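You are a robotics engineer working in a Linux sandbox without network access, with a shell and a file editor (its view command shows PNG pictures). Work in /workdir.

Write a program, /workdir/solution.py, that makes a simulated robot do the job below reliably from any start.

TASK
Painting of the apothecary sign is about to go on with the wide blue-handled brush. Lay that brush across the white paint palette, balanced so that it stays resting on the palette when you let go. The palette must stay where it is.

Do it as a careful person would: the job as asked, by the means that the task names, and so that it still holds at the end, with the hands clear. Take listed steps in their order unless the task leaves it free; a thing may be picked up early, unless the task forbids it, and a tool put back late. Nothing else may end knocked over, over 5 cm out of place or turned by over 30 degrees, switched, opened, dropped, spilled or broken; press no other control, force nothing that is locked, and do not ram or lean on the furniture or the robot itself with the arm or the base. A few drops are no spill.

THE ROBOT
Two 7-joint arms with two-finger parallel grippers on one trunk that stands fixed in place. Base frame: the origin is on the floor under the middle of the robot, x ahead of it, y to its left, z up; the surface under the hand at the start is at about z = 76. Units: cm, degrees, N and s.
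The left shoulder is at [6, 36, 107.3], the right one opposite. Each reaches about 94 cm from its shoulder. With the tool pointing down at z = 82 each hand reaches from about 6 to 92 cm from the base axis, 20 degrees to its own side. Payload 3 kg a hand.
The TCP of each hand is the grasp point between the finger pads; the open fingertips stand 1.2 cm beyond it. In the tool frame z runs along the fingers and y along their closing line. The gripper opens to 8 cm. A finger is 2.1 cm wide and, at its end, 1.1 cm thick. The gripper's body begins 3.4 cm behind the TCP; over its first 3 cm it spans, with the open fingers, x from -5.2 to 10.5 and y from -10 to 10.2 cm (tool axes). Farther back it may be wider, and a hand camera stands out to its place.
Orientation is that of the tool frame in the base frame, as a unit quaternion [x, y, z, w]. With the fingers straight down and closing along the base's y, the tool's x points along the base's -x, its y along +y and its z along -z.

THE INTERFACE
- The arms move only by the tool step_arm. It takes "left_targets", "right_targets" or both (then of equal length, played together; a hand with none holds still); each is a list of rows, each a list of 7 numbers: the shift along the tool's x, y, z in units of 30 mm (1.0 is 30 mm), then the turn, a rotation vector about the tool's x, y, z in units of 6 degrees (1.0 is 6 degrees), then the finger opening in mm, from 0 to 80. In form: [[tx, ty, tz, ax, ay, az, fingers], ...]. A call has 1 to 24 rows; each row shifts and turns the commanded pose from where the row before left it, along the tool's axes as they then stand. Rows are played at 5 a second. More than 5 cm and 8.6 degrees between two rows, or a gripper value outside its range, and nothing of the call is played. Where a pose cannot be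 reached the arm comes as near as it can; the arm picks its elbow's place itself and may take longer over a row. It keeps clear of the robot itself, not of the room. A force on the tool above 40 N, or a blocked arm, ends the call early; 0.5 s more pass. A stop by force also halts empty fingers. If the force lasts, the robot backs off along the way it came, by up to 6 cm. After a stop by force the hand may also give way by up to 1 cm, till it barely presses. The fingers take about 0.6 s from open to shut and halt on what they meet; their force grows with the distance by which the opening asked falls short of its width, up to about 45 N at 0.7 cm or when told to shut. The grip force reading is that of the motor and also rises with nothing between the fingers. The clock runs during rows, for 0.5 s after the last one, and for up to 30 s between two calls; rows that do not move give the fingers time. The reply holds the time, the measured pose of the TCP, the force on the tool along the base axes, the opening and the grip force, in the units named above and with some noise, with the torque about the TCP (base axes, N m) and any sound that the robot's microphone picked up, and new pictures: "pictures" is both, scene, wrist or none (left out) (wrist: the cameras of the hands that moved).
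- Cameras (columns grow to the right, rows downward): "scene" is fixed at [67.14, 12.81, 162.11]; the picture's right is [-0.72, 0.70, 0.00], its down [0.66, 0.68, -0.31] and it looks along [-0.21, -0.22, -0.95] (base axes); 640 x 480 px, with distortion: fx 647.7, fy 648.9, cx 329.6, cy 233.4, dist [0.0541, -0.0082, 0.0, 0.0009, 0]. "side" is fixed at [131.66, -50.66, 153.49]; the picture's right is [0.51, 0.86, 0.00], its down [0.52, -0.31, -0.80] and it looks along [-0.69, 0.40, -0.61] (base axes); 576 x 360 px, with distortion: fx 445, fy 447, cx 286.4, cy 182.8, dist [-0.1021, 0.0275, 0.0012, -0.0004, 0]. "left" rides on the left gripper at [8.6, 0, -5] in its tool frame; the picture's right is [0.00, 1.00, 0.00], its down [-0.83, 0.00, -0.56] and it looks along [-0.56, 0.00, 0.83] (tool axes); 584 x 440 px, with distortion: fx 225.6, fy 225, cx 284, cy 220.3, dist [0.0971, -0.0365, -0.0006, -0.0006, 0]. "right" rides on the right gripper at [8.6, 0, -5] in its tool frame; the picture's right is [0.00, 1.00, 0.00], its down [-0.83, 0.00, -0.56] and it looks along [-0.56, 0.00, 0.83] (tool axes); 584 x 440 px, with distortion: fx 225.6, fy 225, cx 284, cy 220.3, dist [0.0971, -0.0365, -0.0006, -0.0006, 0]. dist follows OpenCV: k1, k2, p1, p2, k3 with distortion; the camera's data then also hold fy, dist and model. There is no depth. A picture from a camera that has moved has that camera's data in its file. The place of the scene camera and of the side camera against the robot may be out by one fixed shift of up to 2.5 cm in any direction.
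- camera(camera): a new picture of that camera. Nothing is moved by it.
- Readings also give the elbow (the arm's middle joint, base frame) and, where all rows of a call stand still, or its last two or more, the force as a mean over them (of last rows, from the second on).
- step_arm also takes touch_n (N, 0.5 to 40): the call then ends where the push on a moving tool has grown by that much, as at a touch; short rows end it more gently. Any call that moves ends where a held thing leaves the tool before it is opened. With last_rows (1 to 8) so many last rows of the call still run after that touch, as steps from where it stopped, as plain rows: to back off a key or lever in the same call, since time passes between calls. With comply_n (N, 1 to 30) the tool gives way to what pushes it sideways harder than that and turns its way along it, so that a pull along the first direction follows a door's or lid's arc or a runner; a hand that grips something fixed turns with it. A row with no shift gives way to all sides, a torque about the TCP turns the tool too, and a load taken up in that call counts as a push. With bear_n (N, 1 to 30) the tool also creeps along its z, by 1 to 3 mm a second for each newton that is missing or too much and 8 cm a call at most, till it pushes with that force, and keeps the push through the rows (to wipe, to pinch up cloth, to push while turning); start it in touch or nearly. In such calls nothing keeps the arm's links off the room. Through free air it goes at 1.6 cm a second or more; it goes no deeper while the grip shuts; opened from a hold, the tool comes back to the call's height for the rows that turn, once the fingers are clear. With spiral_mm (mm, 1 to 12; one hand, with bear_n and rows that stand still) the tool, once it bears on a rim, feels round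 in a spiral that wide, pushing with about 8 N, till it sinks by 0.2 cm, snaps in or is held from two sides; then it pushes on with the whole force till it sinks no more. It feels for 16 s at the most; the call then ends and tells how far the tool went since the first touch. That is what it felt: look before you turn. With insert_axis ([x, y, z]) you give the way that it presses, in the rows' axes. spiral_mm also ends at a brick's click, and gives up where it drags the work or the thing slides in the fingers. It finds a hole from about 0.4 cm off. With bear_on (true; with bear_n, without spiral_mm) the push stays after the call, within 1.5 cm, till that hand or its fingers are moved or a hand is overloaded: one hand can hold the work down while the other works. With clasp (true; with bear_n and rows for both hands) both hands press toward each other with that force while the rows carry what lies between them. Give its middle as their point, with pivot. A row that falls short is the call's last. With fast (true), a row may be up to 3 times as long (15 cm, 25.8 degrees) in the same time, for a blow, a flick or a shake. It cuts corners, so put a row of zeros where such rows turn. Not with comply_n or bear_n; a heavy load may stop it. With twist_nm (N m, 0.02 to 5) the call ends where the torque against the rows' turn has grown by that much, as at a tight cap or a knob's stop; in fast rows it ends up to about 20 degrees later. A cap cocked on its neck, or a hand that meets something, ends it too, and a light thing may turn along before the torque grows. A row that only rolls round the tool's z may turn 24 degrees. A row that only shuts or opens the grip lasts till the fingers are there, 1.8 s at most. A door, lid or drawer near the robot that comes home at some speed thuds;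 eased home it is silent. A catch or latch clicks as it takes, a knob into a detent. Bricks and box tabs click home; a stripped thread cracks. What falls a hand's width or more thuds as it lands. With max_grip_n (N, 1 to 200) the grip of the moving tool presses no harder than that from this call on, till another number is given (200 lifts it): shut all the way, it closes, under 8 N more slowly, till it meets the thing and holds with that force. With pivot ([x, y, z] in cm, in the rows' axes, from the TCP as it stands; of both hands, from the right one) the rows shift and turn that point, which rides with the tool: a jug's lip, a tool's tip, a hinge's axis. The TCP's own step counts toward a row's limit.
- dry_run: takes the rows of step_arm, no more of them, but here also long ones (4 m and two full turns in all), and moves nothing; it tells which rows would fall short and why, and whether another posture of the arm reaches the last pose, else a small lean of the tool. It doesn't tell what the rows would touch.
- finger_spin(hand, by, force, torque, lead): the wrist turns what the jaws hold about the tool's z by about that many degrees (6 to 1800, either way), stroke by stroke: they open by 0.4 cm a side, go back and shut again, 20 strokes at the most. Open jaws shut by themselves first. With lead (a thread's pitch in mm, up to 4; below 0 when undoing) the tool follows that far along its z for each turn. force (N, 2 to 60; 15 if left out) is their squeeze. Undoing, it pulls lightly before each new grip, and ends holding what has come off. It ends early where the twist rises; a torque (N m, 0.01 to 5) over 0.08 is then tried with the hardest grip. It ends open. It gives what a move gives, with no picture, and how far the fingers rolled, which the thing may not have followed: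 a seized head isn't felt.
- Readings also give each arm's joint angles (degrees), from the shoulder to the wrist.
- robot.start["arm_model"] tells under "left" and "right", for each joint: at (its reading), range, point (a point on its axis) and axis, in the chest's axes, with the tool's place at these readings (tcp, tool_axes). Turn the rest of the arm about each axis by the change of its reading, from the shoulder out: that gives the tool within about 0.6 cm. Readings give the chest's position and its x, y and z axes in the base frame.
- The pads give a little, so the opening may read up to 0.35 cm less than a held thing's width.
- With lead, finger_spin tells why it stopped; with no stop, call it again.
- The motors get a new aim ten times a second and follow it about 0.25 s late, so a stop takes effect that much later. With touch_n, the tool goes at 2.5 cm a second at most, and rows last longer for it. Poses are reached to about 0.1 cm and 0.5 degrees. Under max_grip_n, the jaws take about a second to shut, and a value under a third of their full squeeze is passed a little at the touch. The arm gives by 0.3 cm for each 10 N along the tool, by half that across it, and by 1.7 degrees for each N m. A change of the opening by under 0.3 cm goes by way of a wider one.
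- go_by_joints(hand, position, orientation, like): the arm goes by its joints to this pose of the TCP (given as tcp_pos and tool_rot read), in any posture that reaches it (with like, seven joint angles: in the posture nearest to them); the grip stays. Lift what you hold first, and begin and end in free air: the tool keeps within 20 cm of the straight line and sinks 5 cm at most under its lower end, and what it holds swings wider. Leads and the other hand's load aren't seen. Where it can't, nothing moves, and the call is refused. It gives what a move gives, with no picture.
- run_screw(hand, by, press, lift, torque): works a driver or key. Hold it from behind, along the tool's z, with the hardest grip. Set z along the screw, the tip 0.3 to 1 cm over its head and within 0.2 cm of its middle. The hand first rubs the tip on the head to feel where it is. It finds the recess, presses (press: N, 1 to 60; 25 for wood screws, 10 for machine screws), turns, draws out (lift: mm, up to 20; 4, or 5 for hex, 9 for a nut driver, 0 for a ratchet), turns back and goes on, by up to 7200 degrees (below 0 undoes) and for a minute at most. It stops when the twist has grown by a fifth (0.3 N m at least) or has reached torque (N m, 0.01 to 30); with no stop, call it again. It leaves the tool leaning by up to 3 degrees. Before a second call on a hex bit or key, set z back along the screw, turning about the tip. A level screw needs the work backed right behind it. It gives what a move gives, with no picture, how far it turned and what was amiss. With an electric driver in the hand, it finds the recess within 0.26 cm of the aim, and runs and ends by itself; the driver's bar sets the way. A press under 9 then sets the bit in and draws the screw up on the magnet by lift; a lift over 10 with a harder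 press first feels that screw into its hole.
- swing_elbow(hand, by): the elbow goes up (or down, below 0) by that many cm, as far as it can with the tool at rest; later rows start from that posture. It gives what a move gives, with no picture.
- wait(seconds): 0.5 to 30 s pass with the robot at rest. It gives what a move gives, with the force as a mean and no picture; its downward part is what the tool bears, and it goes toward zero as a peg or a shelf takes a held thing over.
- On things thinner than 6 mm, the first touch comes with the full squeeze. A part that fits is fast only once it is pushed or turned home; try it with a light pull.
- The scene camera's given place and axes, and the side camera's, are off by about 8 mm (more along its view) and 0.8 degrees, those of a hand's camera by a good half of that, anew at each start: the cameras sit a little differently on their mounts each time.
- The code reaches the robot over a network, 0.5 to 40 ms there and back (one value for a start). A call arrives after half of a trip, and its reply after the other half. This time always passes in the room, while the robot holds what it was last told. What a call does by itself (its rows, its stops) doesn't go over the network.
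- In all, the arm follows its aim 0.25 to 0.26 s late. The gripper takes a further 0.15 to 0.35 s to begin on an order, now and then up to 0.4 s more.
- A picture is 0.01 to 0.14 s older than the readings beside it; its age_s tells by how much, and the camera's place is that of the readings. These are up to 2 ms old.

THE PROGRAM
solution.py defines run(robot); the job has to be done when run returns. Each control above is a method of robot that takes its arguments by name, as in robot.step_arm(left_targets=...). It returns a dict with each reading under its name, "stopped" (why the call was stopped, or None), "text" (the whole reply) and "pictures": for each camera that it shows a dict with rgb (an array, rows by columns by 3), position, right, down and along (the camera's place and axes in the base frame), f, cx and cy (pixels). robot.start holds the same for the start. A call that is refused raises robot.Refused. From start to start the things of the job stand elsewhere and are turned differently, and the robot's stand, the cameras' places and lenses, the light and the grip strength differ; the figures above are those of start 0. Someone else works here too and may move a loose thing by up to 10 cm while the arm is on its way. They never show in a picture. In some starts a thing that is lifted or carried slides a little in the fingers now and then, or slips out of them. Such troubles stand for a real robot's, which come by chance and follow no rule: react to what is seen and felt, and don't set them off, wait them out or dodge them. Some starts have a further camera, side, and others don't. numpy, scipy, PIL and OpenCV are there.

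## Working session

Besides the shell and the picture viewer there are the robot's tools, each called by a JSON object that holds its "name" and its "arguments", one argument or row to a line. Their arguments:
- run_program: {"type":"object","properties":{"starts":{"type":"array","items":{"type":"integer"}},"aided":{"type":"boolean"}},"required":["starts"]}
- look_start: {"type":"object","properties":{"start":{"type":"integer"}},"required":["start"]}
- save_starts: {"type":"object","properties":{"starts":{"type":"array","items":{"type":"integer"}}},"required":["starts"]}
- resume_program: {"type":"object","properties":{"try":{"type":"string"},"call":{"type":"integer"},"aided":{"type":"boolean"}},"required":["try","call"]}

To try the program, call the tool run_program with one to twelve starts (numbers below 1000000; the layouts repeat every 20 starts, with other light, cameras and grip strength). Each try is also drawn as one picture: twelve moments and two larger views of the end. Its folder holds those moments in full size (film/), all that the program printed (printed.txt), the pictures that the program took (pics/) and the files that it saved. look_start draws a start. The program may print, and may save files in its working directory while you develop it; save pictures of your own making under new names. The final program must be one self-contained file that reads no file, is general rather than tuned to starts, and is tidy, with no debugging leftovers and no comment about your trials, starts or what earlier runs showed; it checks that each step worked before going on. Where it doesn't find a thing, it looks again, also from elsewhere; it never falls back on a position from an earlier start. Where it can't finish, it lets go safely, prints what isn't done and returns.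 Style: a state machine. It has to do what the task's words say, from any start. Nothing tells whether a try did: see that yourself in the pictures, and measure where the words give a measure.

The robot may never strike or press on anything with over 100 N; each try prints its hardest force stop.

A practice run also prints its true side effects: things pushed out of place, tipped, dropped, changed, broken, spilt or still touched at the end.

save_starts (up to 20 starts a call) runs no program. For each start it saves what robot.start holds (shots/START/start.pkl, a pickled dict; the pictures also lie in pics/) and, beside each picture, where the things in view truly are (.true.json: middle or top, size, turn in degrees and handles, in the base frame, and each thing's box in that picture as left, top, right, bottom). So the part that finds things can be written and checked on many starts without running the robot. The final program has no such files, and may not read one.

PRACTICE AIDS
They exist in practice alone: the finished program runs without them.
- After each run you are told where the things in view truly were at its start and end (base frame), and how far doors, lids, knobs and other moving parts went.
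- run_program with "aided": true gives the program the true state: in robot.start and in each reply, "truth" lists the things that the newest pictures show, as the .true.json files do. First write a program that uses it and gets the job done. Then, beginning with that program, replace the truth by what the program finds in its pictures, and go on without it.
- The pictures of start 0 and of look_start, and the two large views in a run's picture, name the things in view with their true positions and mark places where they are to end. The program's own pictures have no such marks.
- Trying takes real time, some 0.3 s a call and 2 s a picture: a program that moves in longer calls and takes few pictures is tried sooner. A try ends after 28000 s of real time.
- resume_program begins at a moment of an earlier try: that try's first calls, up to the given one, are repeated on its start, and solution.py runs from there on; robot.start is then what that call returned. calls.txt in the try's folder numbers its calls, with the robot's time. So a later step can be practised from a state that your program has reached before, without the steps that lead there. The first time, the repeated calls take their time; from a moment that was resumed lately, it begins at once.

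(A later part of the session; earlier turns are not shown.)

View /workdir/dev/v.png

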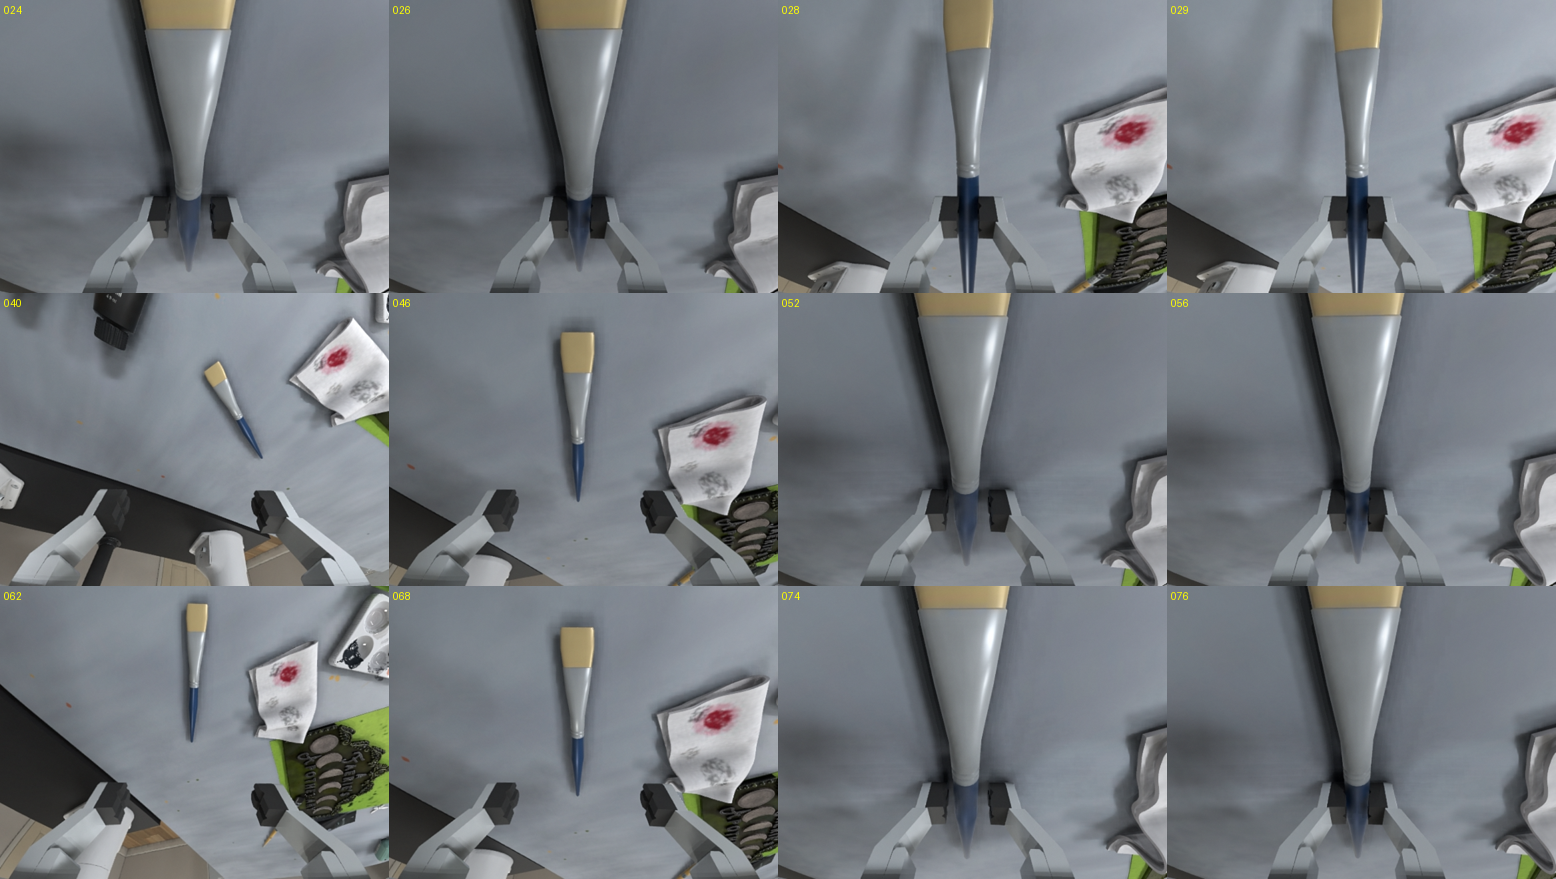

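{"name": "run_program", "arguments": {
  "starts": [110,111,112,113,114,115,116,117,118,119]
}}

```text
start 110: the program ran to its end; ended at 79 s after 58 calls; force stops 0; side effects: none; picture: runs/028_start110/film.png
truly, at the start (base frame, cm): varnish brush middle [56.6, -8.1, 76.7], turned -90.0 degrees; paint palette middle [79.3, -8.8, 76.6], turned -90.0 degrees; lamp black paint tube middle [63.1, 19.6, 77.3], turned 93.0 degrees; tube cap middle [54.8, 19.2, 78.4], turned 93.0 degrees; antique gold paint tube middle [63.6, 29.0, 77.3], turned 87.0 degrees; tube cap middle [55.3, 29.5, 78.4], turned 87.0 degrees; copper paint tube middle [62.6, 36.7, 77.3], turned 92.0 degrees; tube cap middle [54.3, 36.3, 78.4], turned 92.0 degrees; felt scrap middle [84.0, 3.6, 77.2]; terry rag middle [65.7, -12.0, 76.9]; detail brush middle [83.0, 36.0, 76.3], turned -86.0 degrees; olive green paint tube middle [63.1, 45.0, 77.3], turned 90.0 degrees; flat paint brush middle [58.8, -54.6, 76.7], turned 63.0 degrees; tube cap middle [54.8, 45.0, 78.4], turned 90.0 degrees; apothecary sign middle [73.6, -36.1, 76.6], turned -90.0 degrees; mixing cup middle [97.0, 20.0, 79.5], turned -90.0 degrees
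truly, at the end (base frame, cm): varnish brush middle [79.4, -8.9, 77.9], turned -38.0 degrees; paint palette middle [79.3, -8.8, 76.6], turned -90.0 degrees; tube cap middle [54.8, 45.0, 78.4], turned 90.0 degrees; tube cap middle [54.3, 36.3, 78.4], turned 92.0 degrees; tube cap middle [55.3, 29.5, 78.4], turned 87.0 degrees; olive green paint tube middle [63.1, 45.0, 77.3], turned 90.0 degrees; copper paint tube middle [62.6, 36.7, 77.3], turned 92.0 degrees; flat paint brush middle [58.8, -54.6, 76.7], turned 63.0 degrees; antique gold paint tube middle [63.6, 29.0, 77.3], turned 87.0 degrees; tube cap middle [62.7, -57.5, 78.4], turned 92.0 degrees; tube cap middle [54.8, 19.2, 78.4], turned 93.0 degrees; lamp black paint tube middle [63.1, 19.6, 77.3], turned 93.0 degrees; apothecary sign middle [73.6, -36.1, 76.6], turned -90.0 degrees; pearl grey paint tube middle [71.0, -57.3, 77.3], turned 92.0 degrees; felt sheet middle [76.0, -36.7, 76.1]
The brush rests across the palette.

start 111: the program ran to its end; ended at 66 s after 43 calls; force stops 0; side effects: none; picture: runs/028_start111/film.png
truly, at the start (base frame, cm): varnish brush middle [58.4, 9.0, 76.7], turned -46.0 degrees; paint palette middle [86.4, -6.2, 76.6], turned -1.0 degrees; tube cap middle [59.8, 24.2, 78.4], turned 93.0 degrees; tube cap middle [60.3, 34.5, 78.4], turned 87.0 degrees; lamp black paint tube middle [68.1, 24.6, 77.3], turned 93.0 degrees; tube cap middle [59.3, 41.3, 78.4], turned 92.0 degrees; antique gold paint tube middle [68.6, 34.0, 77.3], turned 87.0 degrees; copper paint tube middle [67.6, 41.6, 77.3], turned 92.0 degrees; tube cap middle [59.8, 50.0, 78.4], turned 90.0 degrees; olive green paint tube middle [68.1, 50.0, 77.3], turned 90.0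 degrees; terry rag middle [70.7, -7.0, 76.9]; flat paint brush middle [63.8, -49.6, 76.7], turned 63.0 degrees; apothecary sign middle [78.6, -31.1, 76.6], turned -90.0 degrees; tube cap middle [67.7, -52.5, 78.4], turned 92.0 degrees; felt sheet middle [81.0, -31.7, 76.1]; detail brush middle [88.0, 41.0, 76.3], turned -86.0 degrees
truly, at the end (base frame, cm): varnish brush middle [86.1, -6.3, 77.9], turned 30.0 degrees; paint palette middle [86.4, -6.2, 76.6], turned -1.0 degrees; tube cap middle [59.3, 41.3, 78.4], turned 92.0 degrees; tube cap middle [59.8, 50.0, 78.4], turned 90.0 degrees; tube cap middle [60.3, 34.5, 78.4], turned 87.0 degrees; copper paint tube middle [67.6, 41.6, 77.3], turned 92.0 degrees; flat paint brush middle [63.8, -49.6, 76.7], turned 63.0 degrees; tube cap middle [59.8, 24.2, 78.4], turned 93.0 degrees; olive green paint tube middle [68.1, 50.0, 77.3], turned 90.0 degrees; antique gold paint tube middle [68.6, 34.0, 77.3], turned 87.0 degrees; tube cap middle [67.7, -52.5, 78.4], turned 92.0 degrees; lamp black paint tube middle [68.1, 24.6, 77.3], turned 93.0 degrees; pearl grey paint tube middle [76.0, -52.3, 77.3], turned 92.0 degrees
The brush rests across the palette.

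start 112: the program ran to its end; ended at 68 s after 45 calls; force stops 0; side effects: none; picture: runs/028_start112/film.png
truly, at the start (base frame, cm): varnish brush middle [55.8, 3.7, 76.7], turned 80.0 degrees; paint palette middle [79.3, -3.8, 76.6], turned -90.0 degrees; tube cap middle [54.8, 24.2, 78.4], turned 93.0 degrees; terry rag middle [65.7, -7.0, 76.9]; lamp black paint tube middle [63.1, 24.6, 77.3], turned 93.0 degrees; tube cap middle [55.3, 34.5, 78.4], turned 87.0 degrees; antique gold paint tube middle [63.6, 34.0, 77.3], turned 87.0 degrees; tube cap middle [54.3, 41.3, 78.4], turned 92.0 degrees; apothecary sign middle [73.6, -31.1, 76.6], turned -90.0 degrees; copper paint tube middle [62.6, 41.7, 77.3], turned 92.0 degrees; felt sheet middle [76.1, -31.7, 76.1]; tube cap middle [54.8, 50.0, 78.4], turned 90.0 degrees; flat paint brush middle [58.8, -49.6, 76.7], turned 63.0 degrees; olive green paint tube middle [63.1, 50.0, 77.3], turned 90.0 degrees; tube cap middle [62.7, -52.5, 78.4], turned 92.0 degrees; felt scrap middle [84.0, 8.7, 77.2]
truly, at the end (base frame, cm): varnish brush middle [79.3, -4.2, 77.9], turned -41.0 degrees; paint palette middle [79.3, -3.8, 76.6], turned -90.0 degrees; tube cap middle [54.3, 41.3, 78.4], turned 92.0 degrees; tube cap middle [54.8, 50.0, 78.4], turned 90.0 degrees; tube cap middle [55.3, 34.5, 78.4], turned 87.0 degrees; copper paint tube middle [62.6, 41.7, 77.3], turned 92.0 degrees; flat paint brush middle [58.8, -49.6, 76.7], turned 63.0 degrees; tube cap middle [54.8, 24.2, 78.4], turned 93.0 degrees; olive green paint tube middle [63.1, 50.0, 77.3], turned 90.0 degrees; tube cap middle [62.7, -52.5, 78.4], turned 92.0 degrees; antique gold paint tube middle [63.6, 34.0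, 77.3], turned 87.0 degrees; lamp black paint tube middle [63.1, 24.6, 77.3], turned 93.0 degrees; pearl grey paint tube middle [71.0, -52.3, 77.3], turned 92.0 degrees; apothecary sign middle [73.6, -31.1, 76.6], turned -90.0 degrees; felt sheet middle [76.1, -31.7, 76.1]
The brush rests across the palette.

start 113: the program ran to its end; ended at 62 s after 43 calls; force stops 0; side effects: none; picture: runs/028_start113/film.png
truly, at the start (base frame, cm): varnish brush middle [61.1, -4.2, 76.7], turned -104.0 degrees; paint palette middle [84.3, -8.8, 76.6], turned -90.0 degrees; tube cap middle [59.8, 19.2, 78.4], turned 93.0 degrees; tube cap middle [60.3, 29.5, 78.4], turned 87.0 degrees; lamp black paint tube middle [68.1, 19.6, 77.3], turned 93.0 degrees; tube cap middle [59.3, 36.3, 78.4], turned 92.0 degrees; antique gold paint tube middle [68.6, 29.0, 77.3], turned 87.0 degrees; copper paint tube middle [67.6, 36.6, 77.3], turned 92.0 degrees; tube cap middle [59.8, 45.0, 78.4], turned 90.0 degrees; terry rag middle [70.7, -12.0, 76.9]; olive green paint tube middle [68.1, 45.0, 77.3], turned 90.0 degrees; flat paint brush middle [63.8, -54.6, 76.7], turned 63.0 degrees; apothecary sign middle [78.6, -36.1, 76.6], turned -90.0 degrees; felt sheet middle [81.0, -36.7, 76.1]; tube cap middle [67.7, -57.5, 78.4], turned 92.0 degrees; detail brush middle [88.0, 36.0, 76.3], turned -86.0 degrees
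truly, at the end (base frame, cm): varnish brush middle [84.4, -8.9, 77.9], turned -39.0 degrees; paint palette middle [84.3, -8.8, 76.6], turned -90.0 degrees; tube cap middle [59.8, 45.0, 78.4], turned 90.0 degrees; tube cap middle [59.3, 36.3, 78.4], turned 92.0 degrees; tube cap middle [60.3, 29.5, 78.4], turned 87.0 degrees; copper paint tube middle [67.6, 36.6, 77.3], turned 92.0 degrees; olive green paint tube middle [68.1, 45.0, 77.3], turned 90.0 degrees; flat paint brush middle [63.8, -54.6, 76.7], turned 63.0 degrees; tube cap middle [59.8, 19.2, 78.4], turned 93.0 degrees; antique gold paint tube middle [68.6, 29.0, 77.3], turned 87.0 degrees; tube cap middle [67.7, -57.5, 78.4], turned 92.0 degrees; lamp black paint tube middle [68.1, 19.6, 77.3], turned 93.0 degrees; apothecary sign middle [78.6, -36.1, 76.6], turned -90.0 degrees; pearl grey paint tube middle [76.0, -57.3, 77.3], turned 92.0 degrees
The brush rests across the palette.

start 114: the program ran to its end; ended at 111 s after 80 calls; force stops 0; side effects: none; picture: runs/028_start114/film.png
truly, at the start (base frame, cm): varnish brush middle [52.4, -9.1, 76.7], turned 63.0 degrees; paint palette middle [79.3, -13.8, 76.6], turned -90.0 degrees; tube cap middle [54.8, 14.2, 78.4], turned 93.0 degrees; tube cap middle [55.3, 24.5, 78.4], turned 87.0 degrees; lamp black paint tube middle [63.1, 14.6, 77.3], turned 93.0 degrees; antique gold paint tube middle [63.6, 24.0, 77.3], turned 87.0 degrees; tube cap middle [54.3, 31.3, 78.4], turned 92.0 degrees; copper paint tube middle [62.6, 31.7, 77.3], turned 92.0 degrees; terry rag middle [65.7, -17.0, 76.9]; tube cap middle [54.8, 40.0, 78.4], turned 90.0 degrees; olive green paint tube middle [63.1, 40.0, 77.3], turned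 90.0 degrees; apothecary sign middle [73.6, -41.1, 76.6], turned -90.0 degrees; flat paint brush middle [58.8, -59.6, 76.7], turned 63.0 degrees; felt sheet middle [76.0, -41.7, 76.1]; detail brush middle [83.0, 31.0, 76.3], turned -86.0 degrees; felt scrap middle [84.0, -1.4, 77.2]
truly, at the end (base frame, cm): varnish brush middle [79.4, -13.8, 77.9], turned -39.0 degrees; paint palette middle [79.3, -13.8, 76.6], turned -90.0 degrees; tube cap middle [54.8, 40.0, 78.4], turned 90.0 degrees; tube cap middle [54.3, 31.3, 78.4], turned 92.0 degrees; olive green paint tube middle [63.1, 40.0, 77.3], turned 90.0 degrees; tube cap middle [55.3, 24.5, 78.4], turned 87.0 degrees; copper paint tube middle [62.6, 31.7, 77.3], turned 92.0 degrees; flat paint brush middle [58.8, -59.6, 76.7], turned 63.0 degrees; antique gold paint tube middle [63.6, 24.0, 77.3], turned 87.0 degrees; tube cap middle [62.7, -62.5, 78.4], turned 92.0 degrees; tube cap middle [54.8, 14.2, 78.4], turned 93.0 degrees; apothecary sign middle [73.6, -41.1, 76.6], turned -90.0 degrees; lamp black paint tube middle [63.1, 14.6, 77.3], turned 93.0 degrees; pearl grey paint tube middle [71.0, -62.3, 77.3], turned 92.0 degrees; felt sheet middle [76.0, -41.7, 76.1]; terry rag middle [65.7, -17.0, 76.9]
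The brush rests across the palette.

start 115: the program ran to its end; ended at 62 s after 44 calls; force stops 0; side effects: none; picture: runs/028_start115/film.png
truly, at the start (base frame, cm): varnish brush middle [62.6, 8.5, 76.7], turned -171.0 degrees; paint palette middle [79.3, -3.8, 76.6], turned -90.0 degrees; tube cap middle [55.3, 34.5, 78.4], turned 87.0 degrees; antique gold paint tube middle [63.6, 34.0, 77.3], turned 87.0 degrees; tube cap middle [54.8, 24.2, 78.4], turned 93.0 degrees; lamp black paint tube middle [63.1, 24.6, 77.3], turned 93.0 degrees; tube cap middle [54.3, 41.3, 78.4], turned 92.0 degrees; copper paint tube middle [62.6, 41.7, 77.3], turned 92.0 degrees; terry rag middle [65.7, -7.0, 76.9]; tube cap middle [54.8, 50.0, 78.4], turned 90.0 degrees; olive green paint tube middle [63.1, 50.0, 77.3], turned 90.0 degrees; apothecary sign middle [73.6, -31.1, 76.6], turned -90.0 degrees; felt sheet middle [76.1, -31.7, 76.1]; detail brush middle [83.0, 41.0, 76.3], turned -86.0 degrees; flat paint brush middle [58.8, -49.6, 76.7], turned 63.0 degrees; tube cap middle [62.7, -52.5, 78.4], turned 92.0 degrees
truly, at the end (base frame, cm): varnish brush middle [79.0, -4.2, 77.9], turned -40.0 degrees; paint palette middle [79.3, -3.8, 76.6], turned -90.0 degrees; tube cap middle [54.3, 41.3, 78.4], turned 92.0 degrees; tube cap middle [54.8, 50.0, 78.4], turned 90.0 degrees; tube cap middle [55.3, 34.5, 78.4], turned 87.0 degrees; copper paint tube middle [62.6, 41.7, 77.3], turned 92.0 degrees; flat paint brush middle [58.8, -49.6, 76.7], turned 63.0 degrees; tube cap middle [54.8, 24.2, 78.4], turned 93.0 degrees; olive green paint tube middle [63.1, 50.0, 77.3], turned 90.0 degrees; tube cap middle [62.7, -52.5, 78.4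], turned 92.0 degrees; antique gold paint tube middle [63.6, 34.0, 77.3], turned 87.0 degrees; lamp black paint tube middle [63.1, 24.6, 77.3], turned 93.0 degrees; pearl grey paint tube middle [71.0, -52.3, 77.3], turned 92.0 degrees; apothecary sign middle [73.6, -31.1, 76.6], turned -90.0 degrees
The brush rests across the palette.

start 116: the program ran to its end; ended at 67 s after 43 calls; force stops 0; side effects: none; picture: runs/028_start116/film.png
truly, at the start (base frame, cm): varnish brush middle [50.8, 2.5, 76.7], turned 84.0 degrees; paint palette middle [74.3, -8.8, 76.6], turned -90.0 degrees; antique gold paint tube middle [58.6, 29.0, 77.3], turned 87.0 degrees; tube cap middle [50.3, 29.5, 78.4], turned 87.0 degrees; lamp black paint tube middle [58.1, 19.6, 77.3], turned 93.0 degrees; copper paint tube middle [57.6, 36.7, 77.3], turned 92.0 degrees; tube cap middle [49.8, 19.2, 78.4], turned 93.0 degrees; tube cap middle [49.3, 36.3, 78.4], turned 92.0 degrees; olive green paint tube middle [58.1, 45.0, 77.3], turned 90.0 degrees; tube cap middle [49.8, 45.0, 78.4], turned 90.0 degrees; apothecary sign middle [68.6, -36.1, 76.6], turned -90.0 degrees; detail brush middle [78.0, 36.0, 76.3], turned -86.0 degrees; felt sheet middle [71.1, -36.7, 76.1]; terry rag middle [60.7, -12.0, 76.9]; stirring stick middle [87.5, 38.0, 76.1], turned -84.0 degrees; felt scrap middle [79.0, 3.7, 77.2]
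truly, at the end (base frame, cm): varnish brush middle [74.0, -9.0, 77.9], turned 137.0 degrees; paint palette middle [74.3, -8.8, 76.6], turned -90.0 degrees; tube cap middle [49.8, 45.0, 78.4], turned 90.0 degrees; tube cap middle [49.3, 36.3, 78.4], turned 92.0 degrees; tube cap middle [50.3, 29.5, 78.4], turned 87.0 degrees; olive green paint tube middle [58.1, 45.0, 77.3], turned 90.0 degrees; copper paint tube middle [57.6, 36.7, 77.3], turned 92.0 degrees; flat paint brush middle [53.8, -54.6, 76.7], turned 63.0 degrees; antique gold paint tube middle [58.6, 29.0, 77.3], turned 87.0 degrees; tube cap middle [57.7, -57.5, 78.4], turned 92.0 degrees; tube cap middle [49.8, 19.2, 78.4], turned 93.0 degrees; apothecary sign middle [68.6, -36.1, 76.6], turned -90.0 degrees; pearl grey paint tube middle [66.0, -57.3, 77.3], turned 92.0 degrees; lamp black paint tube middle [58.1, 19.6, 77.3], turned 93.0 degrees; felt sheet middle [71.1, -36.7, 76.1]; terry rag middle [60.7, -12.0, 76.9]
The brush rests across the palette.

start 117: the program ran to its end; ended at 89 s after 64 calls; force stops 0; side effects: none; picture: runs/028_start117/film.png
truly, at the start (base frame, cm): varnish brush middle [59.9, 6.9, 76.7], turned -178.0 degrees; paint palette middle [79.2, -10.5, 76.6], turned 173.0 degrees; terry rag middle [65.7, -12.0, 76.9]; tube cap middle [54.8, 19.2, 78.4], turned 93.0 degrees; tube cap middle [55.3, 29.5, 78.4], turned 87.0 degrees; apothecary sign middle [73.6, -36.1, 76.6], turned -90.0 degrees; lamp black paint tube middle [63.1, 19.6, 77.3], turned 93.0 degrees; antique gold paint tube middle [63.6, 29.0, 77.3], turned 87.0 degrees; tube cap middle [54.3, 36.3, 78.4], turned 92.0 degrees; felt sheet middle [76.0, -36.7, 76.1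]; copper paint tube middle [62.6, 36.7, 77.3], turned 92.0 degrees; flat paint brush middle [58.8, -54.6, 76.7], turned 63.0 degrees; tube cap middle [54.8, 45.0, 78.4], turned 90.0 degrees; olive green paint tube middle [63.1, 45.0, 77.3], turned 90.0 degrees; tube cap middle [62.7, -57.5, 78.4], turned 92.0 degrees; pearl grey paint tube middle [71.0, -57.3, 77.3], turned 92.0 degrees
truly, at the end (base frame, cm): varnish brush middle [79.6, -10.8, 77.9], turned 36.0 degrees; paint palette middle [79.2, -10.5, 76.6], turned 173.0 degrees; tube cap middle [54.8, 45.0, 78.4], turned 90.0 degrees; tube cap middle [54.3, 36.3, 78.4], turned 92.0 degrees; tube cap middle [55.3, 29.5, 78.4], turned 87.0 degrees; olive green paint tube middle [63.1, 45.0, 77.3], turned 90.0 degrees; copper paint tube middle [62.6, 36.7, 77.3], turned 92.0 degrees; flat paint brush middle [58.8, -54.6, 76.7], turned 63.0 degrees; antique gold paint tube middle [63.6, 29.0, 77.3], turned 87.0 degrees; tube cap middle [62.7, -57.5, 78.4], turned 92.0 degrees; tube cap middle [54.8, 19.2, 78.4], turned 93.0 degrees; lamp black paint tube middle [63.1, 19.6, 77.3], turned 93.0 degrees; apothecary sign middle [73.6, -36.1, 76.6], turned -90.0 degrees; pearl grey paint tube middle [71.0, -57.3, 77.3], turned 92.0 degrees; felt sheet middle [76.0, -36.7, 76.1]
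The brush rests across the palette.

start 118: the program ran to its end; ended at 62 s after 43 calls; force stops 0; side effects: none; picture: runs/028_start118/film.png
truly, at the start (base frame, cm): varnish brush middle [56.2, 12.1, 76.7], turned -176.0 degrees; paint palette middle [74.3, -8.8, 76.6], turned -90.0 degrees; antique gold paint tube middle [58.6, 29.0, 77.3], turned 87.0 degrees; lamp black paint tube middle [58.1, 19.6, 77.3], turned 93.0 degrees; tube cap middle [50.3, 29.5, 78.4], turned 87.0 degrees; tube cap middle [49.8, 19.2, 78.4], turned 93.0 degrees; copper paint tube middle [57.6, 36.7, 77.3], turned 92.0 degrees; apothecary sign middle [68.6, -36.1, 76.6], turned -90.0 degrees; tube cap middle [49.3, 36.3, 78.4], turned 92.0 degrees; felt sheet middle [71.1, -36.7, 76.1]; detail brush middle [78.0, 36.0, 76.3], turned -86.0 degrees; terry rag middle [60.7, -12.0, 76.9]; olive green paint tube middle [58.1, 45.0, 77.3], turned 90.0 degrees; tube cap middle [49.8, 45.0, 78.4], turned 90.0 degrees; felt scrap middle [79.0, 3.7, 77.2]; mixing cup middle [92.0, 20.0, 79.5], turned -90.0 degrees
truly, at the end (base frame, cm): varnish brush middle [74.4, -8.8, 77.9], turned -38.0 degrees; paint palette middle [74.3, -8.8, 76.6], turned -90.0 degrees; tube cap middle [49.8, 45.0, 78.4], turned 90.0 degrees; tube cap middle [49.3, 36.3, 78.4], turned 92.0 degrees; tube cap middle [50.3, 29.5, 78.4], turned 87.0 degrees; olive green paint tube middle [58.1, 45.0, 77.3], turned 90.0 degrees; copper paint tube middle [57.6, 36.7, 77.3], turned 92.0 degrees; flat paint brush middle [53.8, -54.6, 76.7], turned 63.0 degrees; antique gold paint tube middle [58.6, 29.0, 77.3], turned 87.0 degrees; tube cap middle [57.7, -57.5, 78.4], turned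 92.0 degrees; tube cap middle [49.8, 19.2, 78.4], turned 93.0 degrees; apothecary sign middle [68.6, -36.1, 76.6], turned -90.0 degrees; pearl grey paint tube middle [66.0, -57.3, 77.3], turned 92.0 degrees; lamp black paint tube middle [58.1, 19.6, 77.3], turned 93.0 degrees; felt sheet middle [71.1, -36.7, 76.1]
The brush rests across the palette.

start 119: the program ran to its end; ended at 82 s after 60 calls; force stops 0; side effects: none; picture: runs/028_start119/film.png
truly, at the start (base frame, cm): varnish brush middle [55.6, 2.7, 76.7], turned 18.0 degrees; paint palette middle [79.3, -8.8, 76.6], turned -90.0 degrees; terry rag middle [65.7, -12.0, 76.9]; tube cap middle [54.8, 19.2, 78.4], turned 93.0 degrees; apothecary sign middle [73.6, -36.1, 76.6], turned -90.0 degrees; tube cap middle [55.3, 29.5, 78.4], turned 87.0 degrees; lamp black paint tube middle [63.1, 19.6, 77.3], turned 93.0 degrees; antique gold paint tube middle [63.6, 29.0, 77.3], turned 87.0 degrees; felt sheet middle [76.0, -36.7, 76.1]; tube cap middle [54.3, 36.3, 78.4], turned 92.0 degrees; copper paint tube middle [62.6, 36.7, 77.3], turned 92.0 degrees; flat paint brush middle [58.8, -54.6, 76.7], turned 63.0 degrees; tube cap middle [54.8, 45.0, 78.4], turned 90.0 degrees; olive green paint tube middle [63.1, 45.0, 77.3], turned 90.0 degrees; tube cap middle [62.7, -57.5, 78.4], turned 92.0 degrees; lattice medallion middle [92.1, -20.4, 76.2], turned -90.0 degrees
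truly, at the end (base frame, cm): varnish brush middle [79.4, -9.0, 77.9], turned -39.0 degrees; paint palette middle [79.3, -8.8, 76.6], turned -90.0 degrees; tube cap middle [54.8, 45.0, 78.4], turned 90.0 degrees; tube cap middle [54.3, 36.3, 78.4], turned 92.0 degrees; tube cap middle [55.3, 29.5, 78.4], turned 87.0 degrees; olive green paint tube middle [63.1, 45.0, 77.3], turned 90.0 degrees; copper paint tube middle [62.6, 36.7, 77.3], turned 92.0 degrees; flat paint brush middle [58.8, -54.6, 76.7], turned 63.0 degrees; antique gold paint tube middle [63.6, 29.0, 77.3], turned 87.0 degrees; tube cap middle [62.7, -57.5, 78.4], turned 92.0 degrees; tube cap middle [54.8, 19.2, 78.4], turned 93.0 degrees; lamp black paint tube middle [63.1, 19.6, 77.3], turned 93.0 degrees; apothecary sign middle [73.6, -36.1, 76.6], turned -90.0 degrees; pearl grey paint tube middle [71.0, -57.3, 77.3], turned 92.0 degrees; felt sheet middle [76.0, -36.7, 76.1]
The brush rests across the palette.
```

```bash
cd /workdir; for s in 110 114 117 119; do echo == $s; awk '{printf "%s:%s:%s ", $1,$2,substr($4,1,4)}' runs/028_start$s/calls.txt; echo; done; ls runs/028_start110/film; python3 - <<'E'
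from PIL import Image, ImageDraw
import glob
W,H=312,235
im=Image.new('RGB',(W*5,H*4))
for i,s in enumerate(range(100,120)):
    d=glob.glob(f'runs/02[78]_start{s}')[0]
    f=sorted(glob.glob(d+'/pics/*_right.png'))[-2]
    p=Image.open(f).convert('RGB').crop((170,40,440,243)).resize((W,H),Image.LANCZOS)
    f=sorted(glob.glob(d+'/pics/*_right.png'))[-1]
    p=Image.open(f).convert('RGB').crop((92,0,492,301)).resize((W,H),Image.LANCZOS)
    ImageDraw.Draw(p).text((4,4),str(s),fill=(255,255,0))
    im.paste(p,(W*(i%5),H*(i//5)))
im.save('dev/v.png')
W,H=195,147
rows=[]
for s in (110,114,117,119):
    fs=sorted(glob.glob(f'runs/028_start{s}/pics/*_right.png'))[2:]
    rows.append((s,fs))
n=8
tot=sum((len(f)+n-1)//n for _,f in rows)
im=Image.new('RGB',(W*n,H*tot)); r=0
for s,fs in rows:
    for i,f in enumerate(fs):
        p=Image.open(f).convert('RGB').resize((W,H),Image.LANCZOS)
        ImageDraw.Draw(p).text((4,4),f'{s} {f[-13:-10]}',fill=(255,255,0))
        im.paste(p,(W*(i%n),H*(r+i//n)))
    r+=(len(fs)+n-1)//n
im.save('dev/a.png'); print(im.size)
E
```

```text
== 110
1:0.1:came 2:4.8:step 3:4.8:dry_ 4:7.9:step 5:8.0:came 6:8.2:dry_ 7:11.6:step 8:11.6:came 9:13.1:dry_ 10:16.0:step 11:16.0:came 12:18.1:step 13:18.2:came 14:19.0:dry_ 15:20.3:step 16:23.6:step 17:26.0:step 18:26.0:came 19:27.2:step 20:29.1:step 21:30.8:step 22:30.8:dry_ 23:32.5:step 24:32.6:came 25:32.7:dry_ 26:34.2:step 27:34.3:came 28:36.3:step 29:36.3:came 30:37.1:dry_ 31:38.4:step 32:41.7:step 33:44.0:step 34:44.1:came 35:45.6:step 36:45.7:came 37:47.8:step 38:47.9:came 39:48.1:dry_ 40:51.0:step 41:51.0:came 42:51.1:came 43:53.8:step 44:56.8:step 45:56.8:came 46:61.0:step 47:62.5:step 48:64.2:step 49:65.9:step 50:65.9:dry_ 51:67.8:step 52:67.9:came 53:70.5:step 54:70.5:came 55:72.8:step 56:72.8:dry_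 57:78.1:step 58:78.9:step 
== 114
1:0.1:came 2:4.5:step 3:4.5:dry_ 4:7.5:step 5:7.5:came 6:8.9:step 7:8.9:dry_ 8:12.1:step 9:12.1:came 10:13.4:dry_ 11:18.8:step 12:20.9:step 13:20.9:came 14:22.9:step 15:23.0:came 16:23.6:dry_ 17:25.5:step 18:28.8:step 19:31.4:step 20:31.4:came 21:32.6:step 22:34.1:step 23:34.2:came 24:36.5:step 25:38.0:step 26:39.2:step 27:40.9:step 28:40.9:came 29:41.2:dry_ 30:43.0:step 31:43.0:came 32:45.3:step 33:45.3:came 34:46.1:dry_ 35:47.4:step 36:50.6:step 37:53.1:step 38:53.2:came 39:54.8:step 40:54.8:came 41:56.8:step 42:58.5:step 43:59.7:step 44:61.4:step 45:61.5:came 46:61.6:dry_ 47:63.4:step 48:63.4:came 49:65.4:step 50:65.4:came 51:66.3:dry_ 52:67.7:step 53:70.8:step 54:74.0:step 55:75.2:step 56:75.2:came 57:76.8:step 58:76.9:came 59:79.1:step 60:79.1:came 61:79.4:dry_ 62:83.2:step 63:83.2:came 64:83.3:came 65:85.9:step 66:88.9:step 67:88.9:came 68:92.7:step 69:94.2:step 70:96.0:step 71:97.7:step 72:97.8:dry_ 73:99.7:step 74:99.7:came 75:102.5:step 76:102.6:came 77:104.9:step 78:105.0:dry_ 79:110.3:step 80:111.1:step 
== 117
1:0.1:came 2:4.2:step 3:4.2:dry_ 4:6.7:step 5:6.7:came 6:8.1:step 7:8.1:dry_ 8:10.9:step 9:10.9:came 10:12.5:dry_ 11:15.0:step 12:15.0:came 13:17.0:step 14:17.0:came 15:17.9:dry_ 16:19.3:step 17:22.4:step 18:24.9:step 19:24.9:came 20:26.5:step 21:26.5:came 22:28.7:step 23:28.7:came 24:29.0:dry_ 25:31.8:step 26:33.3:step 27:34.4:step 28:36.2:step 29:36.2:came 30:36.4:dry_ 31:38.3:step 32:38.3:came 33:40.3:step 34:40.3:came 35:41.3:dry_ 36:42.7:step 37:46.0:step 38:49.1:step 39:49.1:came 40:50.3:step 41:51.8:step 42:51.9:came 43:54.0:step 44:54.0:came 45:54.3:dry_ 46:59.0:step 47:59.0:came 48:59.1:came 49:61.9:step 50:64.9:step 51:64.9:came 52:69.1:step 53:70.5:step 54:72.2:step 55:73.9:step 56:73.9:dry_ 57:75.7:step 58:75.7:came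 59:78.5:step 60:78.5:came 61:80.9:step 62:81.0:dry_ 63:86.3:step 64:88.8:step 
== 119
1:0.1:came 2:3.1:dry_ 3:5.9:step 4:5.9:came 5:7.4:step 6:7.4:dry_ 7:9.9:step 8:9.9:came 9:11.4:dry_ 10:16.8:step 11:17.7:step 12:17.7:came 13:19.9:step 14:19.9:came 15:20.5:dry_ 16:21.8:step 17:25.2:step 18:27.7:step 19:27.7:came 20:28.9:step 21:30.8:step 22:32.5:step 23:32.5:dry_ 24:34.2:step 25:34.3:came 26:34.5:dry_ 27:36.0:step 28:36.0:came 29:37.8:step 30:37.9:came 31:38.7:dry_ 32:40.0:step 33:43.3:step 34:45.9:step 35:45.9:came 36:47.0:step 37:48.5:step 38:48.5:came 39:50.7:step 40:50.7:came 41:51.0:dry_ 42:54.3:step 43:54.3:came 44:54.4:came 45:57.0:step 46:60.0:step 47:60.0:came 48:64.4:step 49:65.9:step 50:67.6:step 51:69.3:step 52:69.3:dry_ 53:71.1:step 54:71.1:came 55:73.8:step 56:73.9:came 57:76.2:step 58:76.2:dry_ 59:81.5:step 60:82.3:step 
00_0s.png
01_0s.png
02_8s.png
03_13s.png
04_18s.png
05_29s.png
06_34s.png
07_48s.png
08_54s.png
09_61s.png
10_78s.png
11_79s.png
(1560, 1323)
```

View /workdir/dev/v.png

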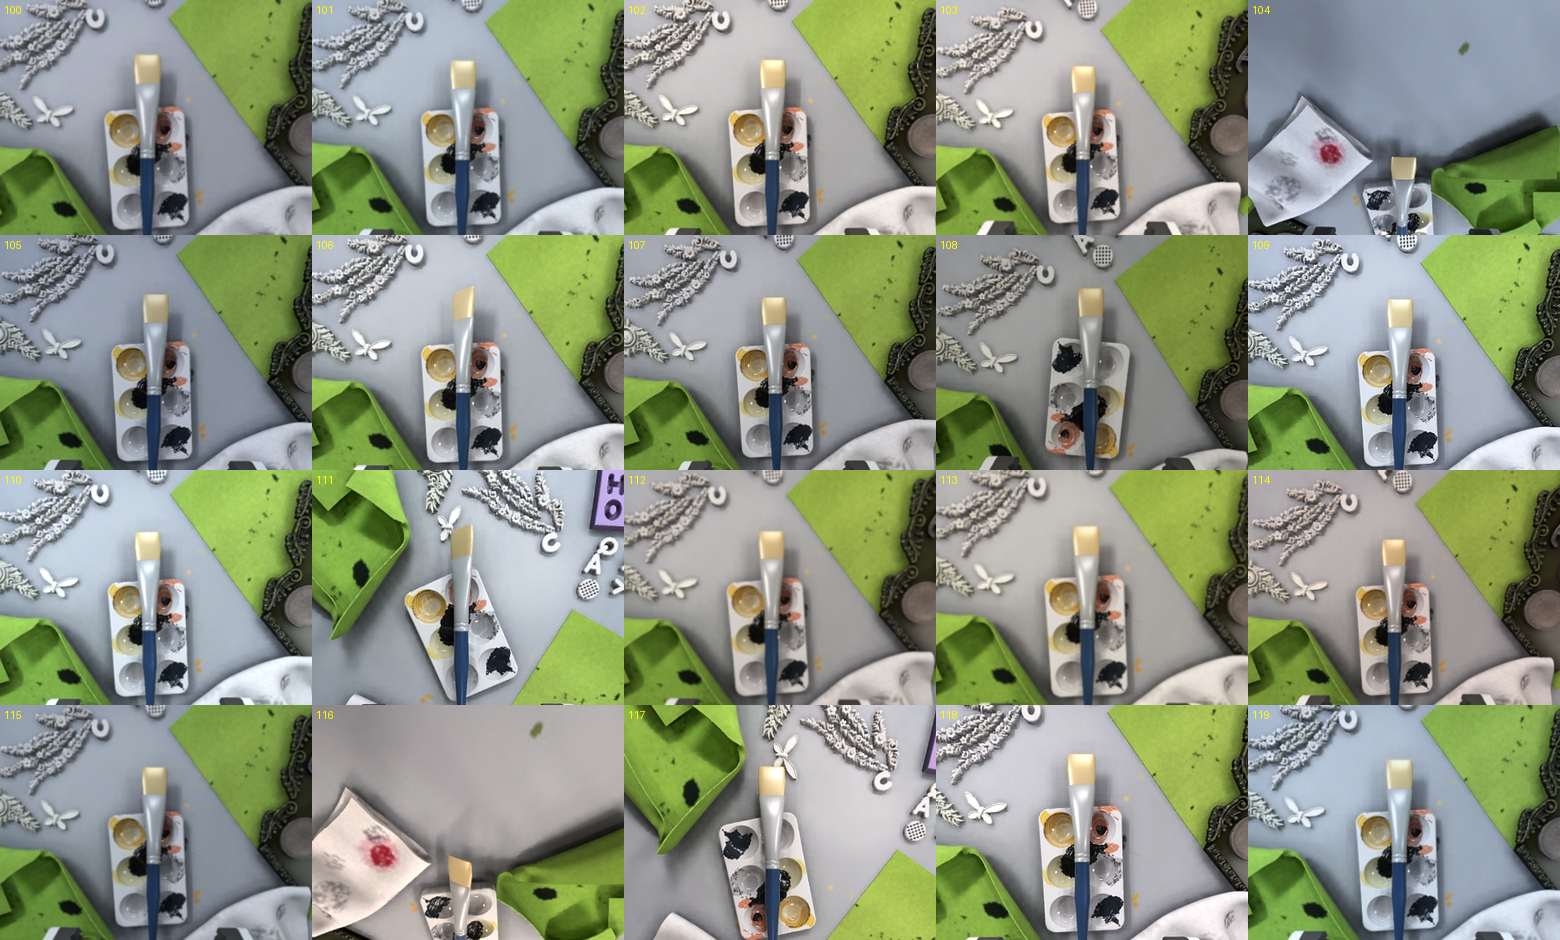

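View /workdir/dev/a.png

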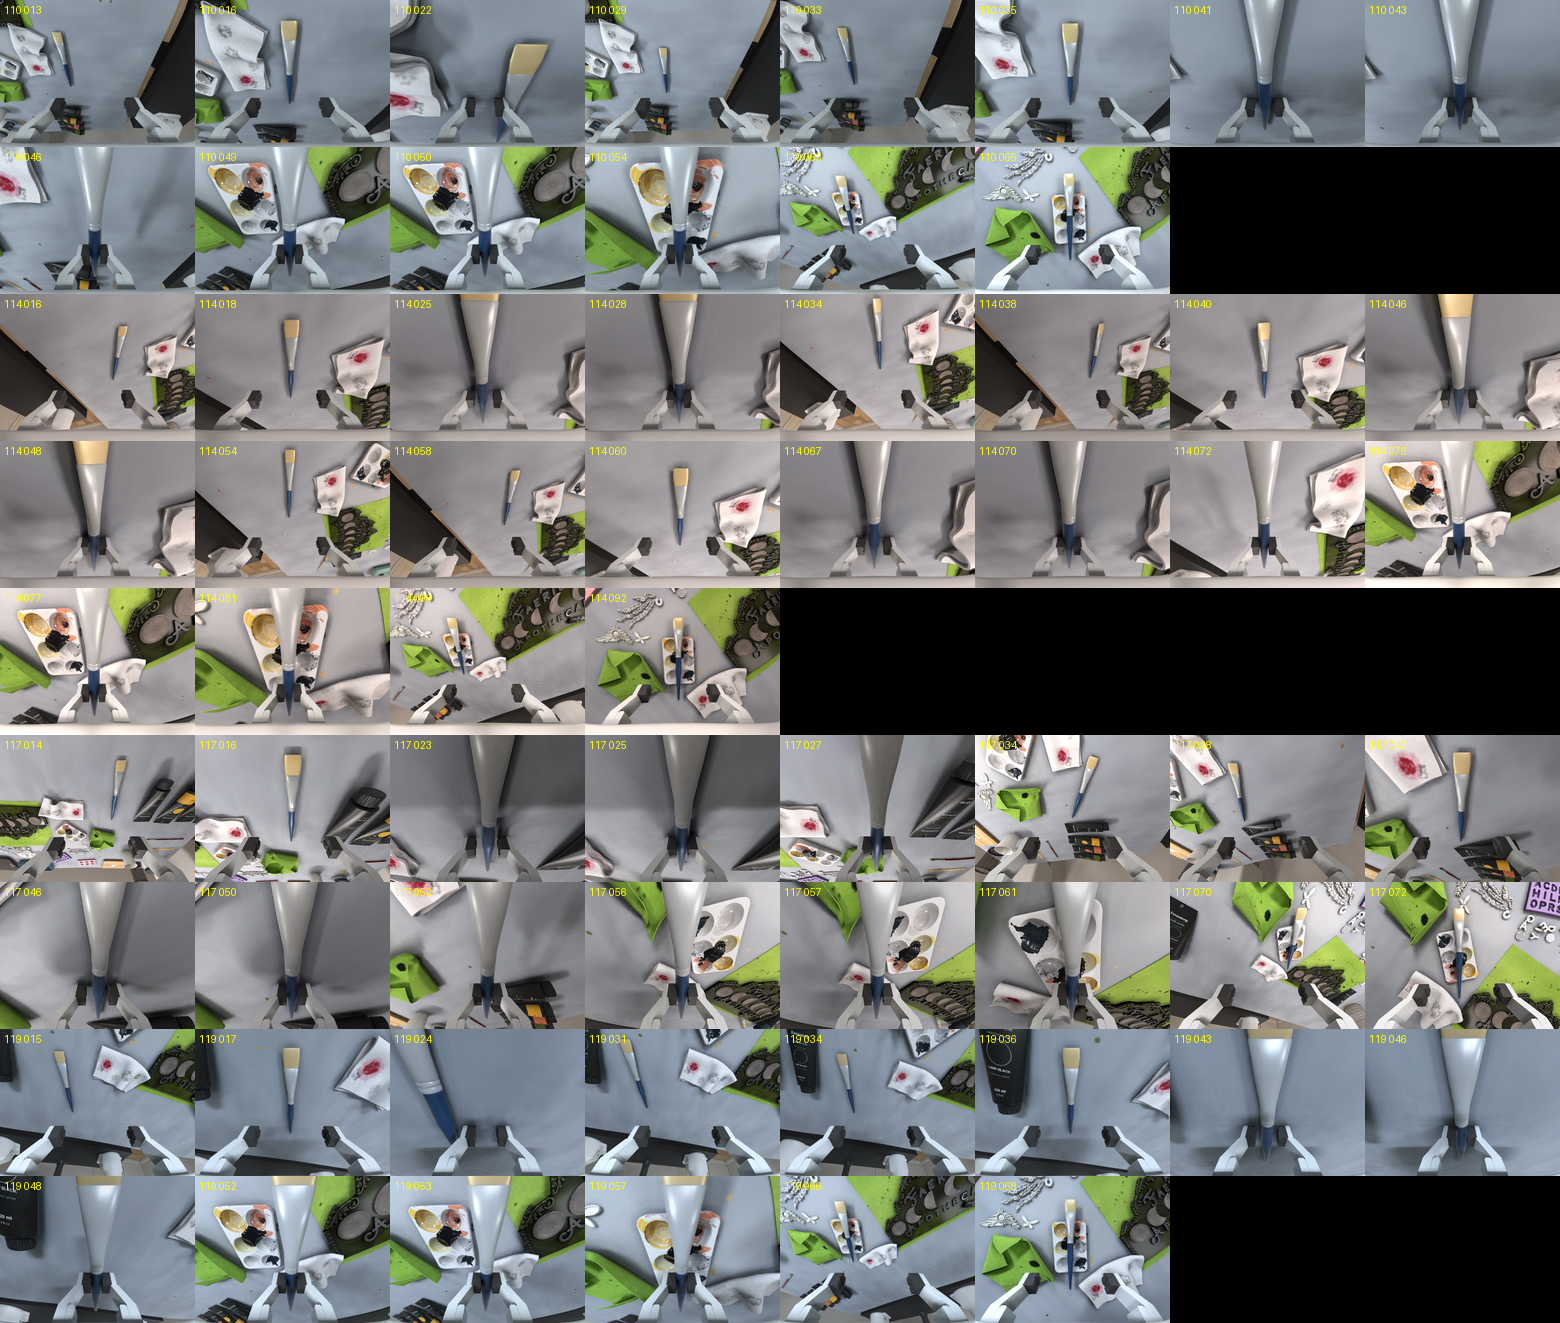

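```bash
cd /workdir; md5sum solution.py runs/027_start100/solution.py runs/028_start119/solution.py; tail -5 solution.py
```

```text
41b89928483e21a2a7c7dea4beff628b  solution.py
41b89928483e21a2a7c7dea4beff628b  runs/027_start100/solution.py
41b89928483e21a2a7c7dea4beff628b  runs/028_start119/solution.py
        print("The brush rests across the palette.")


def run(robot):
    Job(robot).run()
```

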